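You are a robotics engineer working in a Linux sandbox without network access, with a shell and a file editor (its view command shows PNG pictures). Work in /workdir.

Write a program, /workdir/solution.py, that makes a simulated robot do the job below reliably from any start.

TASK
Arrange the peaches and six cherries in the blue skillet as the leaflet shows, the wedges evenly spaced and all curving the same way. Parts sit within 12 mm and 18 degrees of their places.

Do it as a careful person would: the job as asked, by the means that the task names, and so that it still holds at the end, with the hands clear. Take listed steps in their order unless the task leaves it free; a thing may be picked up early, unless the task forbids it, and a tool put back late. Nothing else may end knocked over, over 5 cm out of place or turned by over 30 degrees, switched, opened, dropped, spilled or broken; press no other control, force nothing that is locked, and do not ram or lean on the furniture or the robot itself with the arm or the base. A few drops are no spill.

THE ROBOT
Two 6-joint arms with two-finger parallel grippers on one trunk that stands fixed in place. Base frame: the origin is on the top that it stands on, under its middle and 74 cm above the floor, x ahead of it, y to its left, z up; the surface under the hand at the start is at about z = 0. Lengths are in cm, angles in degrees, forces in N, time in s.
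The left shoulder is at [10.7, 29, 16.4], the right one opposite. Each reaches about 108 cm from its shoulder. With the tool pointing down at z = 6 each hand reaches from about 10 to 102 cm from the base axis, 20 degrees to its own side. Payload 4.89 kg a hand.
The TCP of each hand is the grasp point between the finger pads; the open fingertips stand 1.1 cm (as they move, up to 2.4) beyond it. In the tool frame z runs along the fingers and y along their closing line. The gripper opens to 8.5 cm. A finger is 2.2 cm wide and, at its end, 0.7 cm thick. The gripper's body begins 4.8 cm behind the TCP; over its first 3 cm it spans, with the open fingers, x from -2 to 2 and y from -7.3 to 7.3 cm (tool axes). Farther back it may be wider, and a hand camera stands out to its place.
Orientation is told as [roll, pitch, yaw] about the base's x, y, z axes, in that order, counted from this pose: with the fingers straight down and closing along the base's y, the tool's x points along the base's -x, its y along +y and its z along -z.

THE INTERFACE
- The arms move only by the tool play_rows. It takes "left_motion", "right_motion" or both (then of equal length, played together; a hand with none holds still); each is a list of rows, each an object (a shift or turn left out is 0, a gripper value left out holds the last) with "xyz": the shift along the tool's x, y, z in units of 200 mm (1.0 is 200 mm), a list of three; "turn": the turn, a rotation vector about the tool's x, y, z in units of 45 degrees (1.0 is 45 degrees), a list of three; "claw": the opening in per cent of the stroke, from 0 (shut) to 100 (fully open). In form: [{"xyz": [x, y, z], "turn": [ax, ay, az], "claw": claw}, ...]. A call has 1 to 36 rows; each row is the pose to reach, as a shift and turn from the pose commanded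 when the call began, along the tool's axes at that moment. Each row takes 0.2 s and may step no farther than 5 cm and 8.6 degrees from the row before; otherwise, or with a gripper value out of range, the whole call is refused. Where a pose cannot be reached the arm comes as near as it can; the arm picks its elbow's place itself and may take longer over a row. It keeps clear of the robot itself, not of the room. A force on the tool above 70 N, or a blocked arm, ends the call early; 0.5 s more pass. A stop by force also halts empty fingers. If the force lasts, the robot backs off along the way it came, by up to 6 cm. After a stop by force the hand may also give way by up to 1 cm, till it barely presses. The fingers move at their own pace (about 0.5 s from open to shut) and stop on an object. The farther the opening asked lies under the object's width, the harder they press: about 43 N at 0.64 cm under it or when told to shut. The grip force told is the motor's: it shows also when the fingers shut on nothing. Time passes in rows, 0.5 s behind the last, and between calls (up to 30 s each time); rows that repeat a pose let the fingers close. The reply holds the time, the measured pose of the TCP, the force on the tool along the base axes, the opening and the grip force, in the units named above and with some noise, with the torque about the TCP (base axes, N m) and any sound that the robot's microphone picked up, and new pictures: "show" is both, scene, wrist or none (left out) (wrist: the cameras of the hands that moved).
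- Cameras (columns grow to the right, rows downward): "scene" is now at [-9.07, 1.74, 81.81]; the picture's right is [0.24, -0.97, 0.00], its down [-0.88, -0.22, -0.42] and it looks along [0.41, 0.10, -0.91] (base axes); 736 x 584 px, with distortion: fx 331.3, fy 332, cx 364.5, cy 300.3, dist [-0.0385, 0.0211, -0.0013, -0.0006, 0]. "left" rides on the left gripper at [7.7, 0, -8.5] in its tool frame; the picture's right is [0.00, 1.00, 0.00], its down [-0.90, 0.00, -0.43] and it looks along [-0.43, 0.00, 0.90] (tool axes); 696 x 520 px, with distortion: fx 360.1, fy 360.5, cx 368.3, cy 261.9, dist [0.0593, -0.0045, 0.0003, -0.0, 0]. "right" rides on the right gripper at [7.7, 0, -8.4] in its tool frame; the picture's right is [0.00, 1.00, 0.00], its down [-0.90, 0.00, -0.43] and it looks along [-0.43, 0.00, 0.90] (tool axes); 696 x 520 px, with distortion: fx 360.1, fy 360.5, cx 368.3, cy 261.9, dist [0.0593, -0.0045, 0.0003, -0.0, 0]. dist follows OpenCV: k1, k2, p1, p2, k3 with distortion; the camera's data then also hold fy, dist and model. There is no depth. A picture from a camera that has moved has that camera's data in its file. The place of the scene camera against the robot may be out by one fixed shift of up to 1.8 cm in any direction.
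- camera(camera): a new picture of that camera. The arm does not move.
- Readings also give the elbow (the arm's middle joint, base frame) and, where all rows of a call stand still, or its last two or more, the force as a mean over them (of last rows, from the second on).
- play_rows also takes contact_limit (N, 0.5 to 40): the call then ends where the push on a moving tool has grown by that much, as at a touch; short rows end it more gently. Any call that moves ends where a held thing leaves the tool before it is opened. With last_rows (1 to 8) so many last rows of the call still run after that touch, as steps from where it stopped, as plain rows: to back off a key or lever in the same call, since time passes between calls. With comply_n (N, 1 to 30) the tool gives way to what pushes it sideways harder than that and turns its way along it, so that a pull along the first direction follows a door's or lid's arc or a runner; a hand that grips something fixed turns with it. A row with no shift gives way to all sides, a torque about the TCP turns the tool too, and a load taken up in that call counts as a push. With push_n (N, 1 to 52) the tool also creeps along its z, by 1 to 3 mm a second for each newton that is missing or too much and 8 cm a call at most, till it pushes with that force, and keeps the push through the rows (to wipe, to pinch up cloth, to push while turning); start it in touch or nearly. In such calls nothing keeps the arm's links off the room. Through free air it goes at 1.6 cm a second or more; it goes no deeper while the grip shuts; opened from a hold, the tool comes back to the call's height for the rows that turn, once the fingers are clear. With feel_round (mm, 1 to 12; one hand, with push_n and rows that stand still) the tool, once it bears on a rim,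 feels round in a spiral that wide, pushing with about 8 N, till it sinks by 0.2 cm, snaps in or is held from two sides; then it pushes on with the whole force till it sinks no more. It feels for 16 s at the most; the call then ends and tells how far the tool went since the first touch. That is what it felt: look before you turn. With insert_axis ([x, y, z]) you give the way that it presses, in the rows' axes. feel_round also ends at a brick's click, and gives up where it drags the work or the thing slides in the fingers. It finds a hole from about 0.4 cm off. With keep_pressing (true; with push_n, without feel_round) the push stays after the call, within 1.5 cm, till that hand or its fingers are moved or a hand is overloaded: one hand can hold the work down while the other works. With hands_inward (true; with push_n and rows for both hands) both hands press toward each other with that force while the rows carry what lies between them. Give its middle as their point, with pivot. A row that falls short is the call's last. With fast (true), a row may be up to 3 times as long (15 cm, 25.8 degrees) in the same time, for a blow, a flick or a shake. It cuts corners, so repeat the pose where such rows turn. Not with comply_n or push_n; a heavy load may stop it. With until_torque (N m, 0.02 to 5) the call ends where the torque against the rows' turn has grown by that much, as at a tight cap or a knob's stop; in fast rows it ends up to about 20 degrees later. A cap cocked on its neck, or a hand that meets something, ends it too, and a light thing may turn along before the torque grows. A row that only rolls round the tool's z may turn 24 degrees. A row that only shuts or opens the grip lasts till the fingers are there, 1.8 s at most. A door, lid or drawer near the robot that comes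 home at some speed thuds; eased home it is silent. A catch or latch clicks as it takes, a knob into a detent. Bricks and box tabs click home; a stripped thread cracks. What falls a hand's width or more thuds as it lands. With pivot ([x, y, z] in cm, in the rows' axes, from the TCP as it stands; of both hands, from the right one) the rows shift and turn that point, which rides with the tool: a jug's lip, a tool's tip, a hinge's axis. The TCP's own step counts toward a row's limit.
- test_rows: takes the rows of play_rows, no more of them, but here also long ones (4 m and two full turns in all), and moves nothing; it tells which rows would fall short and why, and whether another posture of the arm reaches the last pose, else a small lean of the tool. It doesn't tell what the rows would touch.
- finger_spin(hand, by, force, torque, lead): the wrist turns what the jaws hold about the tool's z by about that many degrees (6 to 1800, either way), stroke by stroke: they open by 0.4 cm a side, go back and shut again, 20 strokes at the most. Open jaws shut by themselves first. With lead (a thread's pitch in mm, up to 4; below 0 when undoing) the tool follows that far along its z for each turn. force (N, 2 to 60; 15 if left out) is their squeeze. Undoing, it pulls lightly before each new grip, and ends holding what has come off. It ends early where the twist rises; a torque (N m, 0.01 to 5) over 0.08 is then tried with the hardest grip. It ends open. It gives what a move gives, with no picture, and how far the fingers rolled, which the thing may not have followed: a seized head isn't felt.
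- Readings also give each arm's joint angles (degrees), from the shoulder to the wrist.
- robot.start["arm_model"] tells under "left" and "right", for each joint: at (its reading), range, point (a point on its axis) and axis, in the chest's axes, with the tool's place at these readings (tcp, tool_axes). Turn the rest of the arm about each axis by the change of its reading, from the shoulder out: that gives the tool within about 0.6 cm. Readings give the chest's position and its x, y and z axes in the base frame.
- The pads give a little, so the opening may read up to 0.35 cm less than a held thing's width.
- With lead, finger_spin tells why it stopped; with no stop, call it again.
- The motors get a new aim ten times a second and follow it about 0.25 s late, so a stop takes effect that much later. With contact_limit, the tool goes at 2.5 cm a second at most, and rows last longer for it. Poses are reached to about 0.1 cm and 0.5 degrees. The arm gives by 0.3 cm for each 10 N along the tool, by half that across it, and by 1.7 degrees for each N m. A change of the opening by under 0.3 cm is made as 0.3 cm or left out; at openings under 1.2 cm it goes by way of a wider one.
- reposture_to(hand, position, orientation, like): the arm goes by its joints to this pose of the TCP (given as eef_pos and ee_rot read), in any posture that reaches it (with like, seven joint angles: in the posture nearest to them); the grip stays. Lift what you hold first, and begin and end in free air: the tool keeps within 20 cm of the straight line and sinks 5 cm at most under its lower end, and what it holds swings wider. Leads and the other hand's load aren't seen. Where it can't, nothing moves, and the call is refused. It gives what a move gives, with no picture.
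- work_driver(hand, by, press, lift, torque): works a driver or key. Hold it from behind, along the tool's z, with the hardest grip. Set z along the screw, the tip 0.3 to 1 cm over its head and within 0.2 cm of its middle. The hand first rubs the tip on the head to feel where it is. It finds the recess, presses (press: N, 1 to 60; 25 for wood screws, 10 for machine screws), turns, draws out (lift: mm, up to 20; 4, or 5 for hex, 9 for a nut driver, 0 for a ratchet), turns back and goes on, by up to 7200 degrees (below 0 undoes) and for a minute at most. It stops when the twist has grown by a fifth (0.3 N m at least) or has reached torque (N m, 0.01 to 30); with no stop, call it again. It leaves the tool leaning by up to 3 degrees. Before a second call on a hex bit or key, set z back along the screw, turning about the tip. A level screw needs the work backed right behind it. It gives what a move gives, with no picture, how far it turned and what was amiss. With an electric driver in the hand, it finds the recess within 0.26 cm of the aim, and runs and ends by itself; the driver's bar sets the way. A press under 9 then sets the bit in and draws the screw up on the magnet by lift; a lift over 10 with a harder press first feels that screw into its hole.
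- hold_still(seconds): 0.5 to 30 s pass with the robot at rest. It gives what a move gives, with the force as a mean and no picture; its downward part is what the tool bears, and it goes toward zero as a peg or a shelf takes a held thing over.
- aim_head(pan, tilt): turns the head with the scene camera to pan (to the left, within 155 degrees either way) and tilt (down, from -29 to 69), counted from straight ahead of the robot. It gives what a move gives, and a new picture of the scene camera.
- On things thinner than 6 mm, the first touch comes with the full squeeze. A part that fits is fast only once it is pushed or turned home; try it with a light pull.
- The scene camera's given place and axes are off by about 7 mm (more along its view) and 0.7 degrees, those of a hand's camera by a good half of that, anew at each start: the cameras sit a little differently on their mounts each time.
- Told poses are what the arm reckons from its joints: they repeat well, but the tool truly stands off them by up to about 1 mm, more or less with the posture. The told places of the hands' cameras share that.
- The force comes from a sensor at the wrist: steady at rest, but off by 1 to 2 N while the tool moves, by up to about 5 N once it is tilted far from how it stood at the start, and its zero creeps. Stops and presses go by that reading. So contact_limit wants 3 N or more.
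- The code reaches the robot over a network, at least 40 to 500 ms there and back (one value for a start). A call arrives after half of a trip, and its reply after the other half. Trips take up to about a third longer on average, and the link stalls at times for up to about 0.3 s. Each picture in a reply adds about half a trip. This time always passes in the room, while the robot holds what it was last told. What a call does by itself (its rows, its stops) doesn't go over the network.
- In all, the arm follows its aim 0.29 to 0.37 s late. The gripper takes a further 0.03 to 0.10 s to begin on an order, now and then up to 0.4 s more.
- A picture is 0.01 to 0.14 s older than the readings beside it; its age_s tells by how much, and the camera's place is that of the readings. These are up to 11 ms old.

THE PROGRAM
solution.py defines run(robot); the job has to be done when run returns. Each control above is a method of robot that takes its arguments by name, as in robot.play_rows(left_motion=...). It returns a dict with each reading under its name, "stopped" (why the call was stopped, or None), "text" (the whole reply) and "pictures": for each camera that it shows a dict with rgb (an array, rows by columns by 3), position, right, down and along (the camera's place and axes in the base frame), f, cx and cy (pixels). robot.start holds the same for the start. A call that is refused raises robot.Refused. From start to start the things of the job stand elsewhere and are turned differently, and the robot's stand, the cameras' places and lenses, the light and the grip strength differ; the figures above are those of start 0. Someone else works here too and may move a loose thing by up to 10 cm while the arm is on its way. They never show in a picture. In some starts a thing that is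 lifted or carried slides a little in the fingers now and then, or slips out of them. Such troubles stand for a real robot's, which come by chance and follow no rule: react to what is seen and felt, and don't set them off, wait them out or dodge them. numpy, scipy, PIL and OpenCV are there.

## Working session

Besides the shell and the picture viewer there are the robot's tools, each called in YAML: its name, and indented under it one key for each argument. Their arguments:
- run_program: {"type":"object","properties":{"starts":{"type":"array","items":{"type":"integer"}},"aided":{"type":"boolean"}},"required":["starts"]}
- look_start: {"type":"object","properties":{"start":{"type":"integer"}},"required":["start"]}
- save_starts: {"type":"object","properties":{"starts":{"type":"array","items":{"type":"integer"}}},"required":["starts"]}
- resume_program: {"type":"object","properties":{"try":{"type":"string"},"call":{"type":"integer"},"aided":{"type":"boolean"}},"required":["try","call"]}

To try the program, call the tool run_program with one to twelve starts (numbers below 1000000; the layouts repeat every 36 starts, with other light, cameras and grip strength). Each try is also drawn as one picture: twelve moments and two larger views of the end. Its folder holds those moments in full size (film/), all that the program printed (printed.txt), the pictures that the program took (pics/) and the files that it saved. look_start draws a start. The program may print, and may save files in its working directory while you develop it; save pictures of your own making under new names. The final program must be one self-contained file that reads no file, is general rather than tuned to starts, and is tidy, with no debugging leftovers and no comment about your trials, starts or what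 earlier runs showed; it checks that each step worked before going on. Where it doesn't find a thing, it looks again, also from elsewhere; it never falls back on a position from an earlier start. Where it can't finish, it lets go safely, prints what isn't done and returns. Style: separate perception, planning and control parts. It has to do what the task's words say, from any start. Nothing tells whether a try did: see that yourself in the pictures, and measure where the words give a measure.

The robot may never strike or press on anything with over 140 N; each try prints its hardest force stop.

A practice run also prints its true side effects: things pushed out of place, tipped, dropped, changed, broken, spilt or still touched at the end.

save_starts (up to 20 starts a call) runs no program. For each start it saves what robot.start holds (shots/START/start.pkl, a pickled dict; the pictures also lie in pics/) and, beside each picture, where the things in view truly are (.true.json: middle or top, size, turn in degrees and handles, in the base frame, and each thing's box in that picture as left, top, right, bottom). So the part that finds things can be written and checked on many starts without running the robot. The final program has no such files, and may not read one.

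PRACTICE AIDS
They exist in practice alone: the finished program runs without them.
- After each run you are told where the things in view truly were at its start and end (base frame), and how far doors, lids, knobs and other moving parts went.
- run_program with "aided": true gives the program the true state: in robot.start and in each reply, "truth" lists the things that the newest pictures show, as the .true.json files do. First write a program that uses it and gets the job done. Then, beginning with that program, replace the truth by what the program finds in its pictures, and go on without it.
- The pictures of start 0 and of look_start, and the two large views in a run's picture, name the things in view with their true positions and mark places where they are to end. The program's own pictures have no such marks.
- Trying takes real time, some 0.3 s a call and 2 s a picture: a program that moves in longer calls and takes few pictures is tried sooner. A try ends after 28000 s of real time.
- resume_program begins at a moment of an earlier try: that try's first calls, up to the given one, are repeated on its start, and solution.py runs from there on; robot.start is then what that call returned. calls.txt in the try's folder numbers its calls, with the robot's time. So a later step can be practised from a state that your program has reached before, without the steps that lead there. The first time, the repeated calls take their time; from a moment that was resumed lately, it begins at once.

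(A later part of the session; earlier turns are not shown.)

```bash
cd /workdir && for s in 2 19 33 35; do echo == $s; grep -n -B7 -E '^ *[0-9]+ +[0-9.]+ +\. .*passed its limit' runs/041_start$s/trace.txt | cut -c1-175 | sed 's/   */ /g' | cut -d- -f2- | head -$([ $s = 2 ] && echo 26 || echo 18); done
```

```text
== 2
 746 1006.0 . l 14 [59.27 9.83 11.02] gap 3.07 grip 0.9 F [-12.2 3.7 8. ] 
 746 1006.0 look_again left wedge[59.76 11.13 0. ]/164
 747 1006.0 -> wedge[64.64 11.44 0. ]/-171 None
 747 1006.0 -> False
 747 1006.0 advance 1 (4 5) <12>
 747 1006.0 bring left 1 (4 5) (wedge[63.69 -0.42 0.5 ]/101 roll 60 pitch 57 propped wedge[64.64 11.44 0. ]/-171)
 751 1006.0 fetch left wedge[64.64 11.44 0. ]/-171 [wedge[64.64 11.44 0. ]/-171 s0 t26 c3.0]
3.4 2.3 3.9] stopped in row 10 (left hand): the force on the tool passed its limit at 94 N (the reading
-
 770 1029.4 . l 5 [29.04 36.51 25.89] gap 8.52 grip 0.1 F [-0.1 -0.6 1.4] 
 771 1029.4 seen wedge[38.42 3.93 0.9 ]/68 err 0.37 2 tilt 25 z 1.5
 771 1029.4 seen half[24.27 33.41 0.5 ]/0 None
 771 1029.4 count {'peach wedge': 10, 'peach half': 5, 'cherry': 6}
 771 1029.4 advance 1 (4 5) <12>
 771 1029.4 bring left 1 (4 5) (wedge[63.69 -0.42 0.5 ]/101 roll 60 pitch 57 propped wedge[64.64 11.44 0. ]/-171)
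 775 1029.4 fetch left wedge[64.64 11.44 0. ]/-171 [wedge[64.64 11.44 0. ]/-171 s0 t26 c3.0]
3.9 -0.9 5.4] stopped in row 27 (left hand): the force on the tool passed its limit at 87 N (the reading
-
 793 1060.1 . l 5 [28.85 36.38 26.29] gap 8.52 grip 0.0 F [ 0.1 -0.1 1.7] 
 794 1060.1 seen wedge[38.43 3.97 0.9 ]/67 err 0.34 1 tilt 25 z 1.5
 794 1060.1 seen half[24.25 33.4 0.5 ]/0 None
 794 1060.1 count {'peach wedge': 10, 'peach half': 5, 'cherry': 6}
 794 1060.1 advance 1 (4 5) <12>
 794 1060.1 bring left 1 (4 5) (wedge[63.69 -0.42 0.5 ]/101 roll 60 pitch 57 propped wedge[64.64 11.44 0. ]/-171)
 798 1060.1 fetch left wedge[64.64 11.44 0. ]/-171 [wedge[64.64 11.44 0. ]/-171 s0 t26 c3.0]
3.4 -3.4 4.5] stopped in row 26 (left hand): the force on the tool passed its limit at 88 N (the reading
== 19
 103 120.7 -> wedge[35.55 50.4 0.5 ]/-26 err 0.05 -0 tilt 25 z 1.1
 103 120.7 take [wedge[35.55 50.4 0.5 ]/-26 s0 t26 c2.2]
 104 124.9 . l 8 [36.12 51.55 3.96] gap 2.96 grip 0.0 F [-0.2 0.2 -0.3] 
 105 127.3 . l 11 [36.15 51.58 3.48] gap 2.96 grip 0.0 F [-0.9 0.1 0.2] stopped in row 8 (left hand): the force on the tool changed by as much as was asked; the c
 106 128.3 . l 1 [36.17 51.6 3.58] gap 2.96 grip 0.1 F [-0.2 0.4 -0.9] 
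 107 129.4 . l 1 [36.14 51.6 3.49] gap 2.24 grip 0.1 F [-0.2 0.5 -1. ] 
 108 130.6 . l 2 [36.16 51.59 3.38] gap 1.84 grip 0.1 F [-0.5 0.3 -1.1] 
0.3] stopped in row 1 (left hand): the force on the tool passed its limit at 70 N (the readings 
-
 278 369.4 ? left hand would fall short: row 1, 2, 3, 4, 5, 6, 7 (row 1: the arm would meet the robot's body; short by 18.8 cm and 0.0 degrees;
 279 369.4 ? left hand would fall short: row 1, 2, 3, 4, 5, 6, 7 (row 1: the arm would meet the robot's body; short by 18.8 cm and 0.0 degrees;
 280 369.4 ? left hand would fall short: row 1 (row 1: the arm would meet the robot's body; short by 18.8 cm and 0.0 degrees; another posture o
 281 369.4 ? left hand would fall short: row 2, 3, 4, 5, 6 (row 2: the arm would meet the robot's body; short by 9.5 cm and 31.0 degrees; anoth
 282 369.4 ? left hand would fall short: row 1, 2, 3, 4, 5, 6 (row 1: the arm would meet the robot's body; short by 6.7 cm and 0.0 degrees; ano
 283 369.4 ? left hand would fall short: row 1, 2, 3, 4, 5, 6 (row 1: the arm would meet the robot's body; short by 14.8 cm and 0.0 degrees; an
 284 372.9 . l 22 [24.37 45.13 11.08] gap 8.04 grip 0.0 F [ 15.7 31.6 -14.2] 
0.2 1.2 0.2] stopped in row 2 (left hand): the force on the tool passed its limit at 108 N (the reading
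== 33
 411 602.6 -> False
 411 602.6 free left (wedge[21.03 36.89 0.5 ]/20 wedge[22.98 31.73 0.5 ]/25 wedge[26.3 16.58 0.5 ]/-3)
 413 602.6 push left wedge[26.3 16.58 0.5 ]/-3 S[[22.5 17.18 0.63] tilt 0 len 4.0 -> wedge[30.29 16.36 0.5 ]/-2]
 415 610.1 . l 27 [21.98 17.46 10.86] gap 0.00 grip 35.6 F [ 0.6 -0.2 -0.6] 
 415 610.1 look_again left wedge[26.3 16.58 0.5 ]/-3
 416 610.1 -> wedge[26.23 16.58 0.5 ]/-3 err 0.07 -0 tilt 25 z 1.1
 416 610.1 stroke <4>
514: 417 614.6 . l 9 [21.98 17.51 3.58] gap 0.00 grip 33.7 F [0. 0.5 0.4] stopped in row 9 (left hand): the force on the tool passed its limit at 70 N (the readings 
== 35
1322 1456.1 . r 1 [34.73 -2.98 4.22] gap 6.60 grip 0.0 F [-0.4 0.4 -0.2] 
1323 1457.5 . r 4 [34.69 -3.01 11. ] gap 6.60 grip 0.3 F [-0.2 0.1 -0.3] 
1323 1457.5 look_again right half[34.76 -2.98 0.9 ]/54
1324 1457.5 -> half[34.55 -2.83 0.9 ]/54 err 0.25 0 tilt 0 z 2.0
1324 1457.5 advance 1 (4 5) <9>
1324 1457.5 bring right 1 (4 5) (wedge[66.01 -5.33 0. ]/-4)
1326 1457.5 fetch right wedge[66.01 -5.33 0. ]/-4 [wedge[66.01 -5.33 0. ]/-4 s0 t26 c0.0]
2.98 12.03] gap 3.04 grip 0.9 F [-5.2 1.2 0.2] stopped in row 11 (right hand): the force on the tool passed its limit at 95 N (the readi
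-
1345 1474.1 seen herry[ 27.41 -43.65 0.5 ]/0 err 0.20 0 tilt 0 z 1.3
1345 1474.1 seen herry[ 35.37 -37.58 0.5 ]/0 err 0.15 -0 tilt 0 z 1.3
1345 1474.1 seen herry[ 33.66 -41.59 0.5 ]/0 err 0.14 -0 tilt 0 z 1.3
1345 1474.1 count {'cherry': 6, 'peach half': 3, 'peach wedge': 9}
1345 1474.1 advance 1 (4 5) <9>
1345 1474.1 bring right 1 (4 5) (wedge[66.01 -5.33 0. ]/-4)
1347 1474.1 fetch right wedge[66.01 -5.33 0. ]/-4 [wedge[66.01 -5.33 0. ]/-4 s0 t26 c0.0]
6.56 13.93] gap 2.29 grip 0.1 F [-4.7 1.1 3.7] stopped in row 17 (right hand): the force on the tool passed its limit at 84 N (the readi
-
```

```bash
cd /workdir; wc -l src/*.py dev/harness.py; cat src/10_geometry.py src/20_things.py
```

```text
  120 src/10_geometry.py
  135 src/20_things.py
  176 src/30_pictures.py
  221 src/35_fruit.py
  463 src/40_planning.py
  196 src/50_control.py
  338 src/60_job.py
   92 dev/harness.py
 1741 total
"""Lay a peach half, ten peach wedges and six cherries in the skillet as the leaflet shows.

Lengths are in cm, angles in degrees, forces in N, places in the robot's base frame.
The parts of this file are: geometry, perception, planning, control and the job itself.
"""
import math
import re
from collections import Counter
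from contextlib import suppress
from dataclasses import dataclass, field, replace
from functools import cached_property
from itertools import product

import cv2
import numpy as np
from scipy.optimize import least_squares
from scipy.spatial.transform import Rotation

# ======================================================================================
# Geometry
# ======================================================================================

X_AXIS, Y_AXIS, UP = np.eye(3)
TOOL_DOWN = np.diag([-1.0, 1.0, -1.0])


def turn(axis, degrees):
    """The rotation about a unit axis."""
    x, y, z = axis
    cross = np.array([[0, -z, y], [z, 0, -x], [-y, x, 0]])
    angle = math.radians(degrees)
    return np.eye(3) + math.sin(angle) * cross + (1 - math.cos(angle)) * cross @ cross


def heading(degrees):
    """The level unit vector at this bearing."""
    return np.array([math.cos(math.radians(degrees)), math.sin(math.radians(degrees)), 0.0])


def bearing(vector):
    return math.degrees(math.atan2(vector[1], vector[0]))


def wrap(degrees):
    return (degrees + 180) % 360 - 180


def apart(a, b):
    """The level distance between two points."""
    return math.hypot(a[0] - b[0], a[1] - b[1])


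def tipping(back):
    """The least rotation that brings the vertical onto the unit vector `back`."""
    axis = np.cross(UP, back)
    sine = np.linalg.norm(axis)
    return np.eye(3) if sine < 1e-9 else turn(axis / sine, math.degrees(math.atan2(sine, back[2])))


@dataclass
class Pose:
    """A place of the TCP and the tool's axes (the columns of R)."""
    p: np.ndarray
    R: np.ndarray

    def shifted(self, shift):
        return Pose(self.p + shift, self.R)

    def raised(self, height):
        return self.shifted(UP * height)

    def to_base(self, points):
        return self.p + np.asarray(points) @ self.R.T

    @property
    def back(self):
        """The direction from the fingertips to the wrist."""
        return -self.R[:, 2]

    @property
    def spin(self):
        """The yaw that the tool would have if it were stood upright."""
        return bearing(tipping(self.back).T @ -self.R[:, 0])


def mismatch(a, b):
    """How far two poses differ, five degrees counting as a centimetre."""
    return np.linalg.norm(a.p - b.p) + math.degrees(Rotation.from_matrix(a.R.T @ b.R).magnitude()) / 5


def tool_axes(spin, tilt=0.0, toward=0.0):
    """The tool spun about the vertical, then tilted with its wrist toward a bearing."""
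    return turn(heading(toward + 90), tilt) @ turn(UP, spin) @ TOOL_DOWN


def around(count):
    """So many level unit vectors, evenly spread from bearing 0."""
    angles = np.linspace(0, 2 * math.pi, count, endpoint=False)
    return np.column_stack([np.cos(angles), np.sin(angles), np.zeros(count)])


def inside_by(polygon, point):
    """How far a point lies inside a level polygon; below zero if it lies outside."""
    return cv2.pointPolygonTest(np.float32(polygon[:, :2]), (float(point[0]), float(point[1])), True)


def convex_outline(points):
    """The corners of the level hull of these points, counterclockwise."""
    return points[cv2.convexHull(np.float32(points[:, :2]), returnPoints=False)[:, 0]] * [1, 1, 0]


def outward_normals(outline):
    sides = np.roll(outline, -1, axis=0) - outline
    return np.cross(sides, UP) / np.linalg.norm(sides, axis=1)[:, None]


def along_outline(polygon, spacing):
    """Points on the sides of a closed polygon, no farther apart than the spacing."""
    return np.vstack([np.linspace(a, b, math.ceil(apart(a, b) / spacing) + 1)
                      for a, b in zip(polygon, np.roll(polygon, -1, axis=0))])


# ======================================================================================
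# The things and the leaflet's pattern
# ======================================================================================

RIM_RADIUS, RIM_HEIGHT, RIM_WIDTH = 13.52, 4.5, 0.35
CARAMEL_RADIUS, CARAMEL_HEIGHT = 12.15, 0.9
HANDLE_REACH, HANDLE_HEIGHT, HANDLE_TOP = 25.8, 4.5, 5.9
TRAY_FLOOR, TRAY_RIM_HEIGHT, TRAY_RIM_WIDTH = 0.5, 1.3, 0.8


def wedge_surface():
    """A wedge that lies on a cut face, its length along x and its rounded back toward +y."""
    x = np.linspace(-3.0, 3.0, 13)[:, None]
    outer = np.sqrt(3.24 ** 2 - x ** 2) - 0.68
    inner = np.minimum(outer, 0.63 * (1 - (x / 3.0) ** 2))
    radius = np.hstack([inner, (inner + outer) / 2, outer, outer, outer, outer, (inner + outer) / 2, inner])
    angle = np.radians([0, 0, 0, 17, 33, 50, 50, 50])
    return np.dstack([x + 0 * radius, radius * np.cos(angle) - 1.28, radius * np.sin(angle)])


def round_surface(profile):
    """The body that a list of (radius, height) sweeps about the vertical."""
    return np.array([around(20) * radius + UP * height for radius, height in profile])


@dataclass(frozen=True, eq=False)
class Kind:
    """A kind of fruit: its shape (as rings of points) and the openings of the jaws for it."""
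    name: str
    surface: np.ndarray
    middle: float
    least_area: float
    least_agreement: float
    open_gap: float
    near_gap: float
    held_gap: float
    asked_gap: float
    release_gap: float


HALF = Kind('peach half', round_surface([(0.9, 0), (1.9, 0.6), (2.55, 1.4), (2.8, 2.3), (1.5, 2.3)]),
            middle=1.2, least_area=11.5, least_agreement=0.4,
            open_gap=7.0, near_gap=5.8, held_gap=5.1, asked_gap=4.7, release_gap=6.6)
WEDGE = Kind('peach wedge', wedge_surface(),
             middle=0.6, least_area=2.5, least_agreement=0.5,
             open_gap=3.0, near_gap=1.9, held_gap=1.55, asked_gap=1.25, release_gap=2.4)
CHERRY = Kind('cherry', round_surface([(0.35, 0), (0.72, 0.35), (0.87, 0.85), (0.72, 1.35), (0.35, 1.65)]),
              middle=0.85, least_area=0.6, least_agreement=0.25,
              open_gap=2.8, near_gap=2.15, held_gap=1.7, asked_gap=1.45, release_gap=2.3)
BOAT_ROLLS = -115.0, -85.0  # a wedge can rest on its rounded back like a boat, upright or heeling
HOLLOW_RADIUS, HOLLOW_FLOOR = 1.5, 1.4


@dataclass(eq=False)
class Piece:
    """A piece of fruit, or a place for one. `at` lies under its middle, level with its lowest point."""
    kind: Kind
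    at: np.ndarray
    yaw: float = 0.0
    roll: float = 0.0
    pitch: float = 0.0
    propped: bool = False

    @property
    def lies_flat(self):
        return not self.propped and not self.roll

    @property
    def is_boat(self):
        return not self.propped and self.roll in BOAT_ROLLS

    @property
    def points(self):
        return self.surface.reshape(-1, 3)

    @cached_property
    def surface(self):
        axes = turn(UP, self.yaw) @ turn(Y_AXIS, self.pitch) @ turn(X_AXIS, self.roll)
        shape = (self.kind.surface - UP * self.kind.middle) @ axes.T
        return shape + self.at - UP * shape[..., 2].min()


@dataclass
class Skillet:
    centre: np.ndarray
    handle: float

    def place(self, kind, radius, angle):
        """A place on the caramel; the angle counts from the handle."""
        direction = self.handle + angle
        return Piece(kind, self.centre + radius * heading(direction) + UP * CARAMEL_HEIGHT, direction)


@dataclass
class World:
    """What is known of the worktop. A tray is given by its four corners."""
    skillet: Skillet
    trays: list = field(default_factory=list)
    pieces: list = field(default_factory=list)

    def pattern(self):
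        """The places of the leaflet, grouped into its steps. The first cherry goes into the half's hollow."""
        middle = self.skillet.place(HALF, 0, 0)
        half = self.nearest(HALF, middle.at, 1.0) or middle
        return [[middle],
                [self.skillet.place(WEDGE, 7.8, angle) for angle in range(0, 360, 36)],
                [Piece(CHERRY, half.at + UP * 2.0)]
                + [self.skillet.place(CHERRY, 10.3, angle) for angle in range(18, 360, 72)]]

    def in_skillet(self, point):
        return apart(point, self.skillet.centre) < RIM_RADIUS

    def floor_at(self, point):
        if self.in_skillet(point):
            return CARAMEL_HEIGHT
        return TRAY_FLOOR if any(inside_by(tray, point) > 0 for tray in self.trays) else 0.0

    def support_at(self, point, kind):
        """The height at which a piece rests here; a cherry may sit in the half's hollow."""
        half = self.nearest(HALF, point, HOLLOW_RADIUS) if kind is CHERRY else None
        return half.at[2] + HOLLOW_FLOOR if half else self.floor_at(point)

    def on_a_dish(self, point, margin=0.0):
        return (apart(point, self.skillet.centre) < RIM_RADIUS + margin
                or any(inside_by(tray, point) > -margin for tray in self.trays))

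    def dishes_outline(self):
        """The convex outline round the skillet and the trays."""
        return convex_outline(np.vstack([self.skillet.centre + around(24) * (RIM_RADIUS + RIM_WIDTH), *self.trays]))

    def nearest(self, kind, point, within):
        near = [piece for piece in self.pieces if piece.kind is kind and apart(piece.at, point) < within]
        return min(near, key=lambda piece: apart(piece.at, point), default=None)
```

```bash
cd /workdir; cat src/40_planning.py
```

```text
# ======================================================================================
# Planning
# ======================================================================================

TRAVEL_HEIGHT = 11.0
FINGER_HALF_WIDTH, FINGER_THICKNESS = 1.1, 0.7
OPEN, SHUT = 8.5, 0.0


# ---------------------------------------------------------------- the arms' reach

class Kinematics:
    """An arm's joints, from the robot's own model of it, in the posture that it starts in."""

    def __init__(self, model, chest):
        moving = [i for i, (low, high) in enumerate(model['range']) if high > low]
        self.zero = np.array(model['at'])[moving]
        self.limits = np.array(model['range'])[moving] + np.outer([5, 5, 6, 5, 5, 5], [1, -1])
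        self.points = np.array(model['point'])[moving] + chest
        axes = np.array(model['axis'])[moving]
        self.axes = axes / np.linalg.norm(axes, axis=1)[:, None]
        self.tool = Pose(np.array(model['tcp']) + chest, np.array(model['tool_axes']).T)
        self.base = self.points[0] * [1, 1, 0]

    def forward(self, joints):
        """The tool's pose, and a point on and the direction of each joint's axis."""
        R, shift, points, axes = np.eye(3), np.zeros(3), [], []
        for point, axis, angle in zip(self.points, self.axes, joints - self.zero):
            point, axis = R @ point + shift, R @ axis
            points.append(point)
            axes.append(axis)
            step = turn(axis, angle)
            R, shift = step @ R, step @ (shift - point) + point
        return Pose(R @ self.tool.p + shift, R @ self.tool.R), np.array(points), np.array(axes)

    def solve(self, pose):
        """The joint angles for a pose, whatever their limits; None if there are none."""
        joints = self.zero.copy()
        joints[0] += wrap(bearing(pose.p - self.base) - bearing(self.tool.p - self.base)) * self.axes[0, 2]
        for _ in range(30):
            now, points, axes = self.forward(joints)
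            error = np.r_[pose.p - now.p, 30 * (now.back - pose.back)]
            if np.linalg.norm(error) < 0.05:
                roll = pose.R[:, 0] @ now.R[:, :2]
                joints[-1] = wrap(joints[-1] + bearing(roll) * np.sign(axes[-1] @ now.R[:, 2]))
                return joints
            jacobian = np.vstack([np.cross(axes, now.p - points).T, 30 * np.cross(axes, -now.back).T])[:, :-1]
            step = np.degrees(np.linalg.solve(jacobian.T @ jacobian + np.eye(5), jacobian.T @ error))
            joints[:-1] += step * min(1, 30 / np.abs(step).max())
        return None

    def leeway(self, pose):
        """About how far the hand is from the end of a joint or from its own shoulder; below zero beyond."""
        joints = self.solve(pose)
        if joints is None:
            return -10.0
        to_ends = np.minimum(joints - self.limits[:, 0], self.limits[:, 1] - joints).min()
        column, shoulder = self.forward(joints)[1][:2]
        housing = np.vstack([np.linspace(column, column + 1.1 * (shoulder - column), 4), self.base + UP * 7])
        return min(to_ends / 2, clearance(pose, WEDGE.open_gap, housing) - 8.0)

    def leeway_down_to(self, pose):
        return min(self.leeway(pose), self.leeway(hover(pose)))

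    def may_reach(self, pose):
        return self.leeway_down_to(pose) > -0.7

    def between(self, a, b):
        """Poses on a straight line from a to b that spin the way round that the wrist allows."""
        from_joints, to_joints = self.solve(a), self.solve(b)
        spin = wrap(b.spin - a.spin)
        if from_joints is not None and to_joints is not None:
            change = (to_joints - from_joints) * np.sign(self.axes[:, 2])
            spin += 360 * round((change[0] + change[-1] - spin) / 360)
        count = max(1, math.ceil(abs(spin) / 40), math.ceil(apart(a.p, b.p) / 12))
        poses = []
        for share in np.arange(1, count + 1) / count:
            back = a.back + (b.back - a.back) * share
            axes = tipping(back / np.linalg.norm(back)) @ tool_axes(a.spin + spin * share)
            poses.append(Pose(a.p + (b.p - a.p) * share, axes))
        return poses

    def routes(self, a, b):
        """Ways from a to b that go up, across and down; the lowest first."""
        for height, swerve in ((TRAVEL_HEIGHT, 0), (TRAVEL_HEIGHT + 7, 0), (TRAVEL_HEIGHT + 15, 0), (30, 6)):
            way = [hover(a, height)] + self.between(hover(a, height), hover(b, height))
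            outward = [pose.shifted(swerve * heading(bearing(pose.p - self.base))) for pose in way[1:-1]]
            yield [way[0], *outward, way[-1], b]


def hover(pose, height=TRAVEL_HEIGHT):
    return pose.raised(max(0.0, height - pose.p[2]))


# ---------------------------------------------------------------- the hand's shape

def fingertip(gap):
    """How far the fingertips stand beyond the TCP at this opening; they swing on links."""
    link = 5.715
    return 2.4 - link + math.sqrt(link ** 2 - (gap / 2 - 0.5) ** 2)


def hand_boxes(gap):
    """The half of the hand at +y, as boxes (least x, y, z, most x, y, z) in the tool's axes."""
    pad, tip, side = gap / 2, fingertip(gap), FINGER_HALF_WIDTH
    return np.array([[-side, pad, tip - 0.8, side, pad + FINGER_THICKNESS, tip],
                     [-side, pad, tip - 4.4, side, pad + 1.3, tip - 0.8],
                     [-1.4, pad, tip - 7.0, 1.4, pad + 3.1, tip - 4.4],
                     [-2.0, -1, -10.0, 2.0, 6.2 + 0.13 * gap, -5.6],
                     [-4.5, -1, -30.0, 4.5, 4.5, -8.0],
                     [4.0, -1, -12.5, 10.2, 2.5, -7.0]])


def clearance(pose, gap, points):
    """The least distance from the hand to these points; below zero where they lie inside it."""
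    local = (points - pose.p) @ pose.R
    local[:, 1] = np.abs(local[:, 1])
    boxes = hand_boxes(gap)[:, None]
    beyond = np.maximum(boxes[..., :3] - local, local - boxes[..., 3:])
    distances = np.linalg.norm(np.maximum(beyond, 0), axis=-1) + np.minimum(beyond.max(axis=-1), 0)
    return distances.min(initial=10.0)


def fingertip_corners(R, gap):
    """The eight corners of the two fingertips, from the TCP."""
    return np.array([[x, side * (gap / 2 + y), fingertip(gap)] for x in (-FINGER_HALF_WIDTH, FINGER_HALF_WIDTH)
                     for side in (-1, 1) for y in (0, FINGER_THICKNESS)]) @ R.T


# ---------------------------------------------------------------- what is in the way

class Obstacles:
    """Points on all that a hand must keep off."""

    def __init__(self, world):
        centre, handle = world.skillet.centre, heading(world.skillet.handle)
        wall = [centre + around(120) * radius + UP * height for radius, height in
                ((CARAMEL_RADIUS, 1.3), (12.6, 2.9), (13.2, RIM_HEIGHT + 0.3),
                 (RIM_RADIUS + RIM_WIDTH, RIM_HEIGHT + 0.3), (RIM_RADIUS, 2.5))]
        grip = [centre + np.outer(np.arange(RIM_RADIUS, HANDLE_REACH, 0.8), handle) + np.cross(UP, handle) * side
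                + UP * height for side in (-1.6, 0, 1.6) for height in (2.5, HANDLE_TOP)]
        rims = [along_outline(tray + 0.5 * np.sign(tray.mean(axis=0) - tray), 0.6) + UP * (TRAY_RIM_HEIGHT - 0.1)
                for tray in world.trays]
        self.dishes = np.vstack(wall + grip + rims)
        self.pieces = {piece: piece.points for piece in world.pieces}
        self.leaflet = self.leaflet_bound(world.dishes_outline())

    @staticmethod
    def leaflet_bound(outline):
        """The nearest that the leaflet can be, which leans back somewhere behind the dishes."""
        edge = along_outline(outline, 2.0)
        far_side = np.array([point for point in edge if inside_by(outline, point + X_AXIS) < -0.8])
        return np.vstack([far_side + X_AXIS * (0.5 + 0.38 * height) + UP * height for height in range(2, 27, 3)])

    def near(self, point, moved, within=14):
        """The points near a place, but for those of the piece that is being moved."""
        points = np.vstack([self.dishes] + [surface for piece, surface in self.pieces.items() if piece is not moved])
        return points[np.hypot(*(points - point)[:, :2].T) < within]

    def room_for(self, piece, moved):
        """How far a piece would lie from all else, up to 5 cm; below zero where it would overlap something."""
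        points, outline = self.near(piece.at, moved, within=8), convex_outline(piece.points)
        points = points[(points[:, 2] > piece.at[2] + 0.1) & (points[:, 2] < piece.points[:, 2].max() + 0.5)]
        normals = outward_normals(outline)
        return (points @ normals.T - np.sum(outline * normals, axis=1)).max(axis=1).min(initial=5.0)

    def cost(self, pose, gap, moved):
        """How tight it is for the hand here; infinite if it does not fit."""
        room = clearance(pose, gap, self.near(pose.p, moved))
        if room < -0.35:
            return math.inf
        return 3 * max(0.0, 0.7 - room) + max(0.0, 0.5 - clearance(pose, gap, self.leaflet))


# ---------------------------------------------------------------- grasps

@dataclass(frozen=True)
class Hold:
    """How the jaws stand to a piece. Their spin and the bearing of their tilt count from its yaw."""
    spin: float
    tilt: float
    toward: float
    cost: float = 0.0


WEDGE_HOLDS = [Hold(0, 26, 90), Hold(180, 26, 90, cost=0.3)]
ROUND_HOLDS = [Hold(0, tilt, 0, cost=tilt / 15) for tilt in (0, 10, 20, 30, 38)]


def grasp_pose(piece, hold, gap):
    """The pose in which the jaws, at this opening, stand round a piece.

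    A wedge would squirt out of upright jaws, so they lean toward its back, with the lower
    fingertip on the floor. Round fruit is taken at its widest.
    """
    R = tool_axes(piece.yaw + hold.spin, hold.tilt, piece.yaw + hold.toward)
    if piece.kind is WEDGE:
        middle = piece.at + 0.3 * heading(piece.yaw + 90) - R[:, 2] * fingertip(gap)
        return Pose(np.append(middle[:2], piece.at[2] - fingertip_corners(R, gap)[:, 2].min()), R)
    height, depth = (2.2, 1.0) if piece.kind is HALF else (0.9, 0.45)
    tilt = math.radians(hold.tilt)
    depth = min(depth, (height - 0.15 - FINGER_HALF_WIDTH * math.sin(tilt)) / math.cos(tilt))
    return Pose(piece.at + UP * height - R[:, 2] * (fingertip(piece.kind.held_gap) - depth), R)


@dataclass(eq=False)
class Stance:
    """A way to stand the jaws round a piece or its place, turned as `piece` is."""
    piece: Piece
    hold: Hold
    pose: Pose
    cost: float


def holds_for(piece):
    return WEDGE_HOLDS if piece.kind is WEDGE else ROUND_HOLDS


def either_way(piece):
    """The piece, and a boat also as it is described from its other side."""
    if not piece.is_boat:
        return [piece]
    return [piece, replace(piece, yaw=piece.yaw + 180, roll=2 * BOAT_ROLLS[0] - piece.roll)]


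# ---------------------------------------------------------------- strokes with a fingertip

SLIDING_RADIUS = 2.6  # the larger, the less a pushed wedge turns
SCOOP_GAP, SCOOP_TILT, SCOOP_THROW = 5.0, 30, 3.7
SCOOP_PATH = [(-2.0, 1.45), (0.8, 1.45), (-0.7, 1.45), (-0.7, 0.1), (0.9, 0.1), (1.5, 0.5), (2.2, 1.1), (3.0, 1.4)]


@dataclass(eq=False)
class Stroke:
    """The poses that take a fingertip against a piece, and how the piece should lie afterwards."""
    poses: list
    gap: float
    outcome: Piece


@dataclass(eq=False)
class Push:
    """A straight push from a point on a piece's outline, where `inward` points into the piece."""
    contact: np.ndarray
    inward: np.ndarray
    shift: np.ndarray
    outcome: Piece


def contacts(piece):
    """Points round the foot of a piece, each with the direction into it."""
    outline = convex_outline(piece.points[piece.points[:, 2] < piece.at[2] + 1.2])
    ends = np.cumsum(np.linalg.norm(np.roll(outline, -1, axis=0) - outline, axis=1))
    for distance in (np.arange(14) + 0.5) * ends[-1] / 14:
        side = np.searchsorted(ends, distance)
        inward = -outward_normals(outline)[side]
        yield outline[(side + 1) % len(outline)] + (ends[side] - distance) * np.cross(UP, inward), inward


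def ever_longer_pushes(piece, contact, inward, slant):
    """Pushes at a slant to the outline, for as long as the fingertip would not slide off."""
    step, at, turned = 0.5 * heading(bearing(inward) + slant), piece.at, 0.0
    for count in range(1, 9):
        lever = turn(UP, turned) @ (contact - piece.at) * [1, 1, 0] * (piece.kind is WEDGE)
        swing = np.cross(lever, step)[2] / (SLIDING_RADIUS ** 2 + lever @ lever)
        at, turned = at + step - swing * np.cross(UP, lever), turned + math.degrees(swing)
        if abs(turned - slant) > 40:
            return
        if count % 2 == 0:
            yield Push(contact, inward, step * count, replace(piece, at=at, yaw=piece.yaw + turned))


def push_poses(piece, push, R):
    """The poses of shut fingers, set as R, from just off the contact to the push's end; or None."""
    corners = fingertip_corners(R, SHUT)
    ahead = corners @ push.inward
    leading, lowest = corners[ahead > ahead.max() - 0.2].mean(axis=0), corners[:, 2].min()
    touch = Pose(push.contact + UP * (piece.at[2] + 0.15) - [*leading[:2], lowest], R)
    end = touch.shifted(push.shift)
    if leading[2] - lowest > 0.6 or clearance(touch, SHUT, piece.points) < -0.1 \
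            or clearance(end, SHUT, push.outcome.points) < -0.4:
        return None
    return [touch.shifted(-0.5 * push.inward), touch, end, end.shifted(-0.5 * push.inward)]


def scoop_stroke(boat, spin):
    """The lower finger heels a boat over, gets under its raised edge and rolls it onto a cut face."""
    R, forward = tool_axes(boat.yaw + spin, SCOOP_TILT, boat.yaw + 90), heading(boat.yaw - 90)
    corners = np.array(sorted(fingertip_corners(R, SCOOP_GAP), key=lambda corner: corner[2]))
    pad_edge = np.append(corners[2:4, :2].mean(axis=0), corners[0, 2])
    poses = [Pose(boat.at + forward * distance + UP * height - pad_edge, R) for distance, height in SCOOP_PATH]
    return Stroke(poses, SCOOP_GAP, Piece(WEDGE, boat.at + SCOOP_THROW * forward, boat.yaw))


# ---------------------------------------------------------------- choices

class Planner:
    """Chooses grasps and strokes for one arm. `can_go` asks the robot whether the arm gets to a pose."""

    def __init__(self, world, kinematics, can_go):
        self.world, self.kinematics, self.can_go = world, kinematics, can_go
        self.obstacles = Obstacles(world)
        self.checked = {}

    def in_reach(self, *poses):
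        return all(map(self.kinematics.may_reach, poses)) and all(map(self.can_go, poses))

    def view(self, point, height, spin):
        """An upright pose over a point, spun as near as can be to the spin asked; or None."""
        for lift, change in product((0, 5, 10), sorted(range(-180, 180, 20), key=abs)):
            pose = Pose(np.append(point[:2], height + lift), tool_axes(spin + change))
            if clearance(pose, OPEN, self.obstacles.leaflet) > 0 and self.in_reach(pose):
                return pose
        return None

    # ------------------------------------------------------------ taking and setting down

    def stances(self, piece, hold, gap, moved, yaw_slack=(0,)):
        """The stances with this hold that fit, the best first. Round fruit may be taken from any side."""
        outward = bearing(piece.at - self.kinematics.base)
        if piece.kind is WEDGE:
            options = [(replace(side, yaw=side.yaw + slack), abs(slack) / 3 + 2 * (side.roll < BOAT_ROLLS[0]))
                       for side in either_way(piece) for slack in yaw_slack]
        else:
            options = [(replace(piece, yaw=outward + spin), abs(spin) / 300) for spin in range(-180, 180, 15)]
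        found = []
        for turned, extra in options:
            pose = grasp_pose(turned, hold, gap)
            found.append(Stance(turned, hold, pose, extra + self.obstacles.cost(pose, gap, moved)))
        return sorted((stance for stance in found if stance.cost < math.inf), key=lambda stance: stance.cost)

    def first_in_reach(self, stances):
        return next((stance for stance in stances if self.in_reach(stance.pose)), None)

    def pick_stance(self, piece, hold):
        if (piece, hold) not in self.checked:
            stances = [] if piece.propped else self.stances(piece, hold, piece.kind.open_gap, piece)
            self.checked[piece, hold] = self.first_in_reach(stances)
        return self.checked[piece, hold]

    def place_stance(self, place, hold, moved):
        if self.obstacles.room_for(place, moved) < -0.1:
            return None
        return self.first_in_reach(self.stances(place, hold, place.kind.release_gap, moved, (0, -3, 3, -6, 6)))

    def order(self, places, unfilled, pieces):
        """The unfilled places, each with the pieces to try for it, in the order to serve them.

        A piece that lies on a place goes there. Next come the places that allow only one hold,
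        while there is still a choice of pieces. Places and pieces far from the arm's base go first.
        """
        pieces = sorted(pieces, key=lambda piece: -apart(piece.at, self.kinematics.base))
        ranked = []
        for index in unfilled:
            place = places[index]
            lying_there = [piece for piece in pieces if apart(piece.at, place.at) < 2.5]
            costs = [stance.cost if self.kinematics.may_reach(stance.pose) else 10 for hold in WEDGE_HOLDS
                     for stance in self.stances(place, hold, WEDGE.release_gap, None)] if place.kind is WEDGE else []
            rank = not lying_there, -round(max(costs, default=0) / 3), -apart(place.at, self.kinematics.base)
            ranked.append((rank, index, lying_there or pieces))
        return [(index, pieces) for _, index, pieces in sorted(ranked, key=lambda entry: entry[0])]

    def transfer(self, pieces, place):
        """The piece to bring to a place and the stance to take it in; None if none can be brought."""
        for piece in pieces:
            best, least = None, math.inf
            for hold in holds_for(piece):
                pick = hold.cost < least and self.pick_stance(piece, hold)
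                put = pick and self.place_stance(place, hold, piece)
                if put and hold.cost + pick.cost + put.cost < least:
                    best, least = (piece, pick), hold.cost + pick.cost + put.cost
            if best:
                return best
        return None

    def free_spots(self, piece):
        """The roomiest spots on the trays; for a boat, which needs much room, also in the skillet."""
        grid = level_grid(WORKTOP, 0, 1.5).reshape(-1, 3)
        rooms = []
        for spot in grid:
            if self.world.on_a_dish(spot, -3.5) and (piece.is_boat or not self.world.in_skillet(spot)):
                nearest = min((apart(point, spot) for point in self.obstacles.near(spot, piece, 6)), default=6)
                rooms.append((nearest - apart(spot, piece.at) / 30, spot + UP * self.world.floor_at(spot)))
        return [spot for _, spot in sorted(rooms, key=lambda room: -room[0]) if self.kinematics.leeway(
            Pose(spot + UP * 3, tool_axes(0, 20, bearing(spot - self.kinematics.base)))) > 0][:40]

    def parking(self, piece):
        """The stances to take a piece and to set it down where it has room; or None."""
        picks = [pick for hold in holds_for(piece) if (pick := self.pick_stance(piece, hold))]
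        if not picks:
            return None
        pick = min(picks, key=lambda pick: pick.cost + pick.hold.cost)
        swings = sorted(range(-180, 180, 30), key=abs) if piece.kind is WEDGE else (0,)
        for spot, swing in product(self.free_spots(piece), swings):
            place = replace(pick.piece, at=spot, yaw=pick.piece.yaw + swing)
            if self.obstacles.room_for(place, piece) > 0.5 and self.shortfall(place, piece) < 0.7:
                stances = self.stances(place, pick.hold, piece.kind.open_gap, piece)
                put = self.first_in_reach([stance for stance in stances if stance.piece.roll == place.roll
                                           and (piece.kind is not WEDGE or stance.piece.yaw == place.yaw)])
                if put and (not piece.is_boat or self.scoop(place, piece, spare=0.8)):
                    return pick, put
        return None

    # ------------------------------------------------------------ pushing

    def scoop(self, boat, moved, spare=-0.3):
        """The stroke that lays a boat flat, if there is room for it; or None."""
        options = []
        for side, spin in product(either_way(boat), (0, 180)):
            stroke = scoop_stroke(side, spin)
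            halfway = replace(side, at=(side.at + stroke.outcome.at) / 2)
            room = min(self.obstacles.room_for(piece, moved) for piece in (halfway, stroke.outcome))
            cost = max(self.obstacles.cost(pose, stroke.gap, moved) for pose in stroke.poses)
            if room > spare and cost < 2.5:
                options.append((cost + self.shortfall(stroke.outcome, moved) + (side.roll < BOAT_ROLLS[0]), stroke))
        strokes = [stroke for _, stroke in sorted(options, key=lambda option: option[0])]
        return next((stroke for stroke in strokes if self.in_reach(stroke.poses[0], stroke.poses[-1])), None)

    def shortfall(self, piece, moved):
        """How much the best grasp of a piece lacks in reach and in room, were the piece to lie flat."""
        flat = Piece(piece.kind, np.append(piece.at[:2], self.world.floor_at(piece.at)), piece.yaw)
        if piece.kind is WEDGE:
            grasps = [(replace(flat, yaw=side.yaw), hold) for side in either_way(piece) for hold in WEDGE_HOLDS]
        else:
            outward = bearing(piece.at - self.kinematics.base)
            grasps = [(replace(flat, yaw=outward + spin), ROUND_HOLDS[2]) for spin in range(-90, 90, 30)]
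        near, gap, lacks = self.obstacles.near(piece.at, moved), piece.kind.open_gap, []
        for turned, hold in grasps:
            pose = grasp_pose(turned, hold, gap)
            lacks.append(2 * max(0.0, 0.4 - clearance(pose, gap, near)) + max(0.0, 0.8 - self.kinematics.leeway_down_to(pose)))
        crowding = max(0.0, 1.5 - self.obstacles.room_for(flat, moved))
        return min(lacks) + crowding * (0.3 if piece.lies_flat else 1.5)

    def push_stroke(self, piece, push):
        """A stroke for a push, with the hand as upright and as clear of things as can be; or None."""
        outward, options = bearing(piece.at - self.kinematics.base), []
        leans = [(0, 0)] + list(product((18, 35), (0, 45, -45, 90, -90, 180)))
        for (tilt, toward), spin in product(leans, range(0, 360, 45 if piece.kind is WEDGE else 90)):
            poses = push_poses(piece, push, tool_axes(bearing(push.inward) + spin, tilt, outward + toward))
            if poses and self.kinematics.may_reach(poses[0]):
                cost = max(self.obstacles.cost(pose, SHUT, piece) for pose in poses[::2])
                hidden = push.inward @ poses[0].R[:, 0] < -0.5
                options.append((cost + tilt / 30 + 0.7 * hidden + max(0.0, 1 - self.kinematics.leeway(poses[0])), poses))
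        options = [poses for cost, poses in sorted(options, key=lambda option: option[0]) if cost < 4]
        poses = next((poses for poses in options[:6] if self.in_reach(*poses[::2])), None)
        return poses and Stroke(poses, SHUT, push.outcome)

    def nudge(self, piece, least_gain):
        """The stroke that does most to make a piece fit to be taken, if it gains so much; or None."""
        enough = self.shortfall(piece, piece) - least_gain
        snug = min(0.1, self.obstacles.room_for(piece, piece) - 0.1)
        options = []
        for (contact, inward), slant in product(contacts(piece), (-30, 0, 30) if piece.kind is WEDGE else (0,)):
            for push in ever_longer_pushes(piece, contact, inward, slant):
                if self.obstacles.room_for(push.outcome, piece) < snug:
                    break
                shortfall = self.shortfall(push.outcome, piece)
                if shortfall < enough:
                    options.append((shortfall + 0.04 * np.linalg.norm(push.shift), push))
        strokes = (self.push_stroke(piece, push) for _, push in sorted(options, key=lambda option: option[0]))
        return next(filter(None, strokes), None)
```

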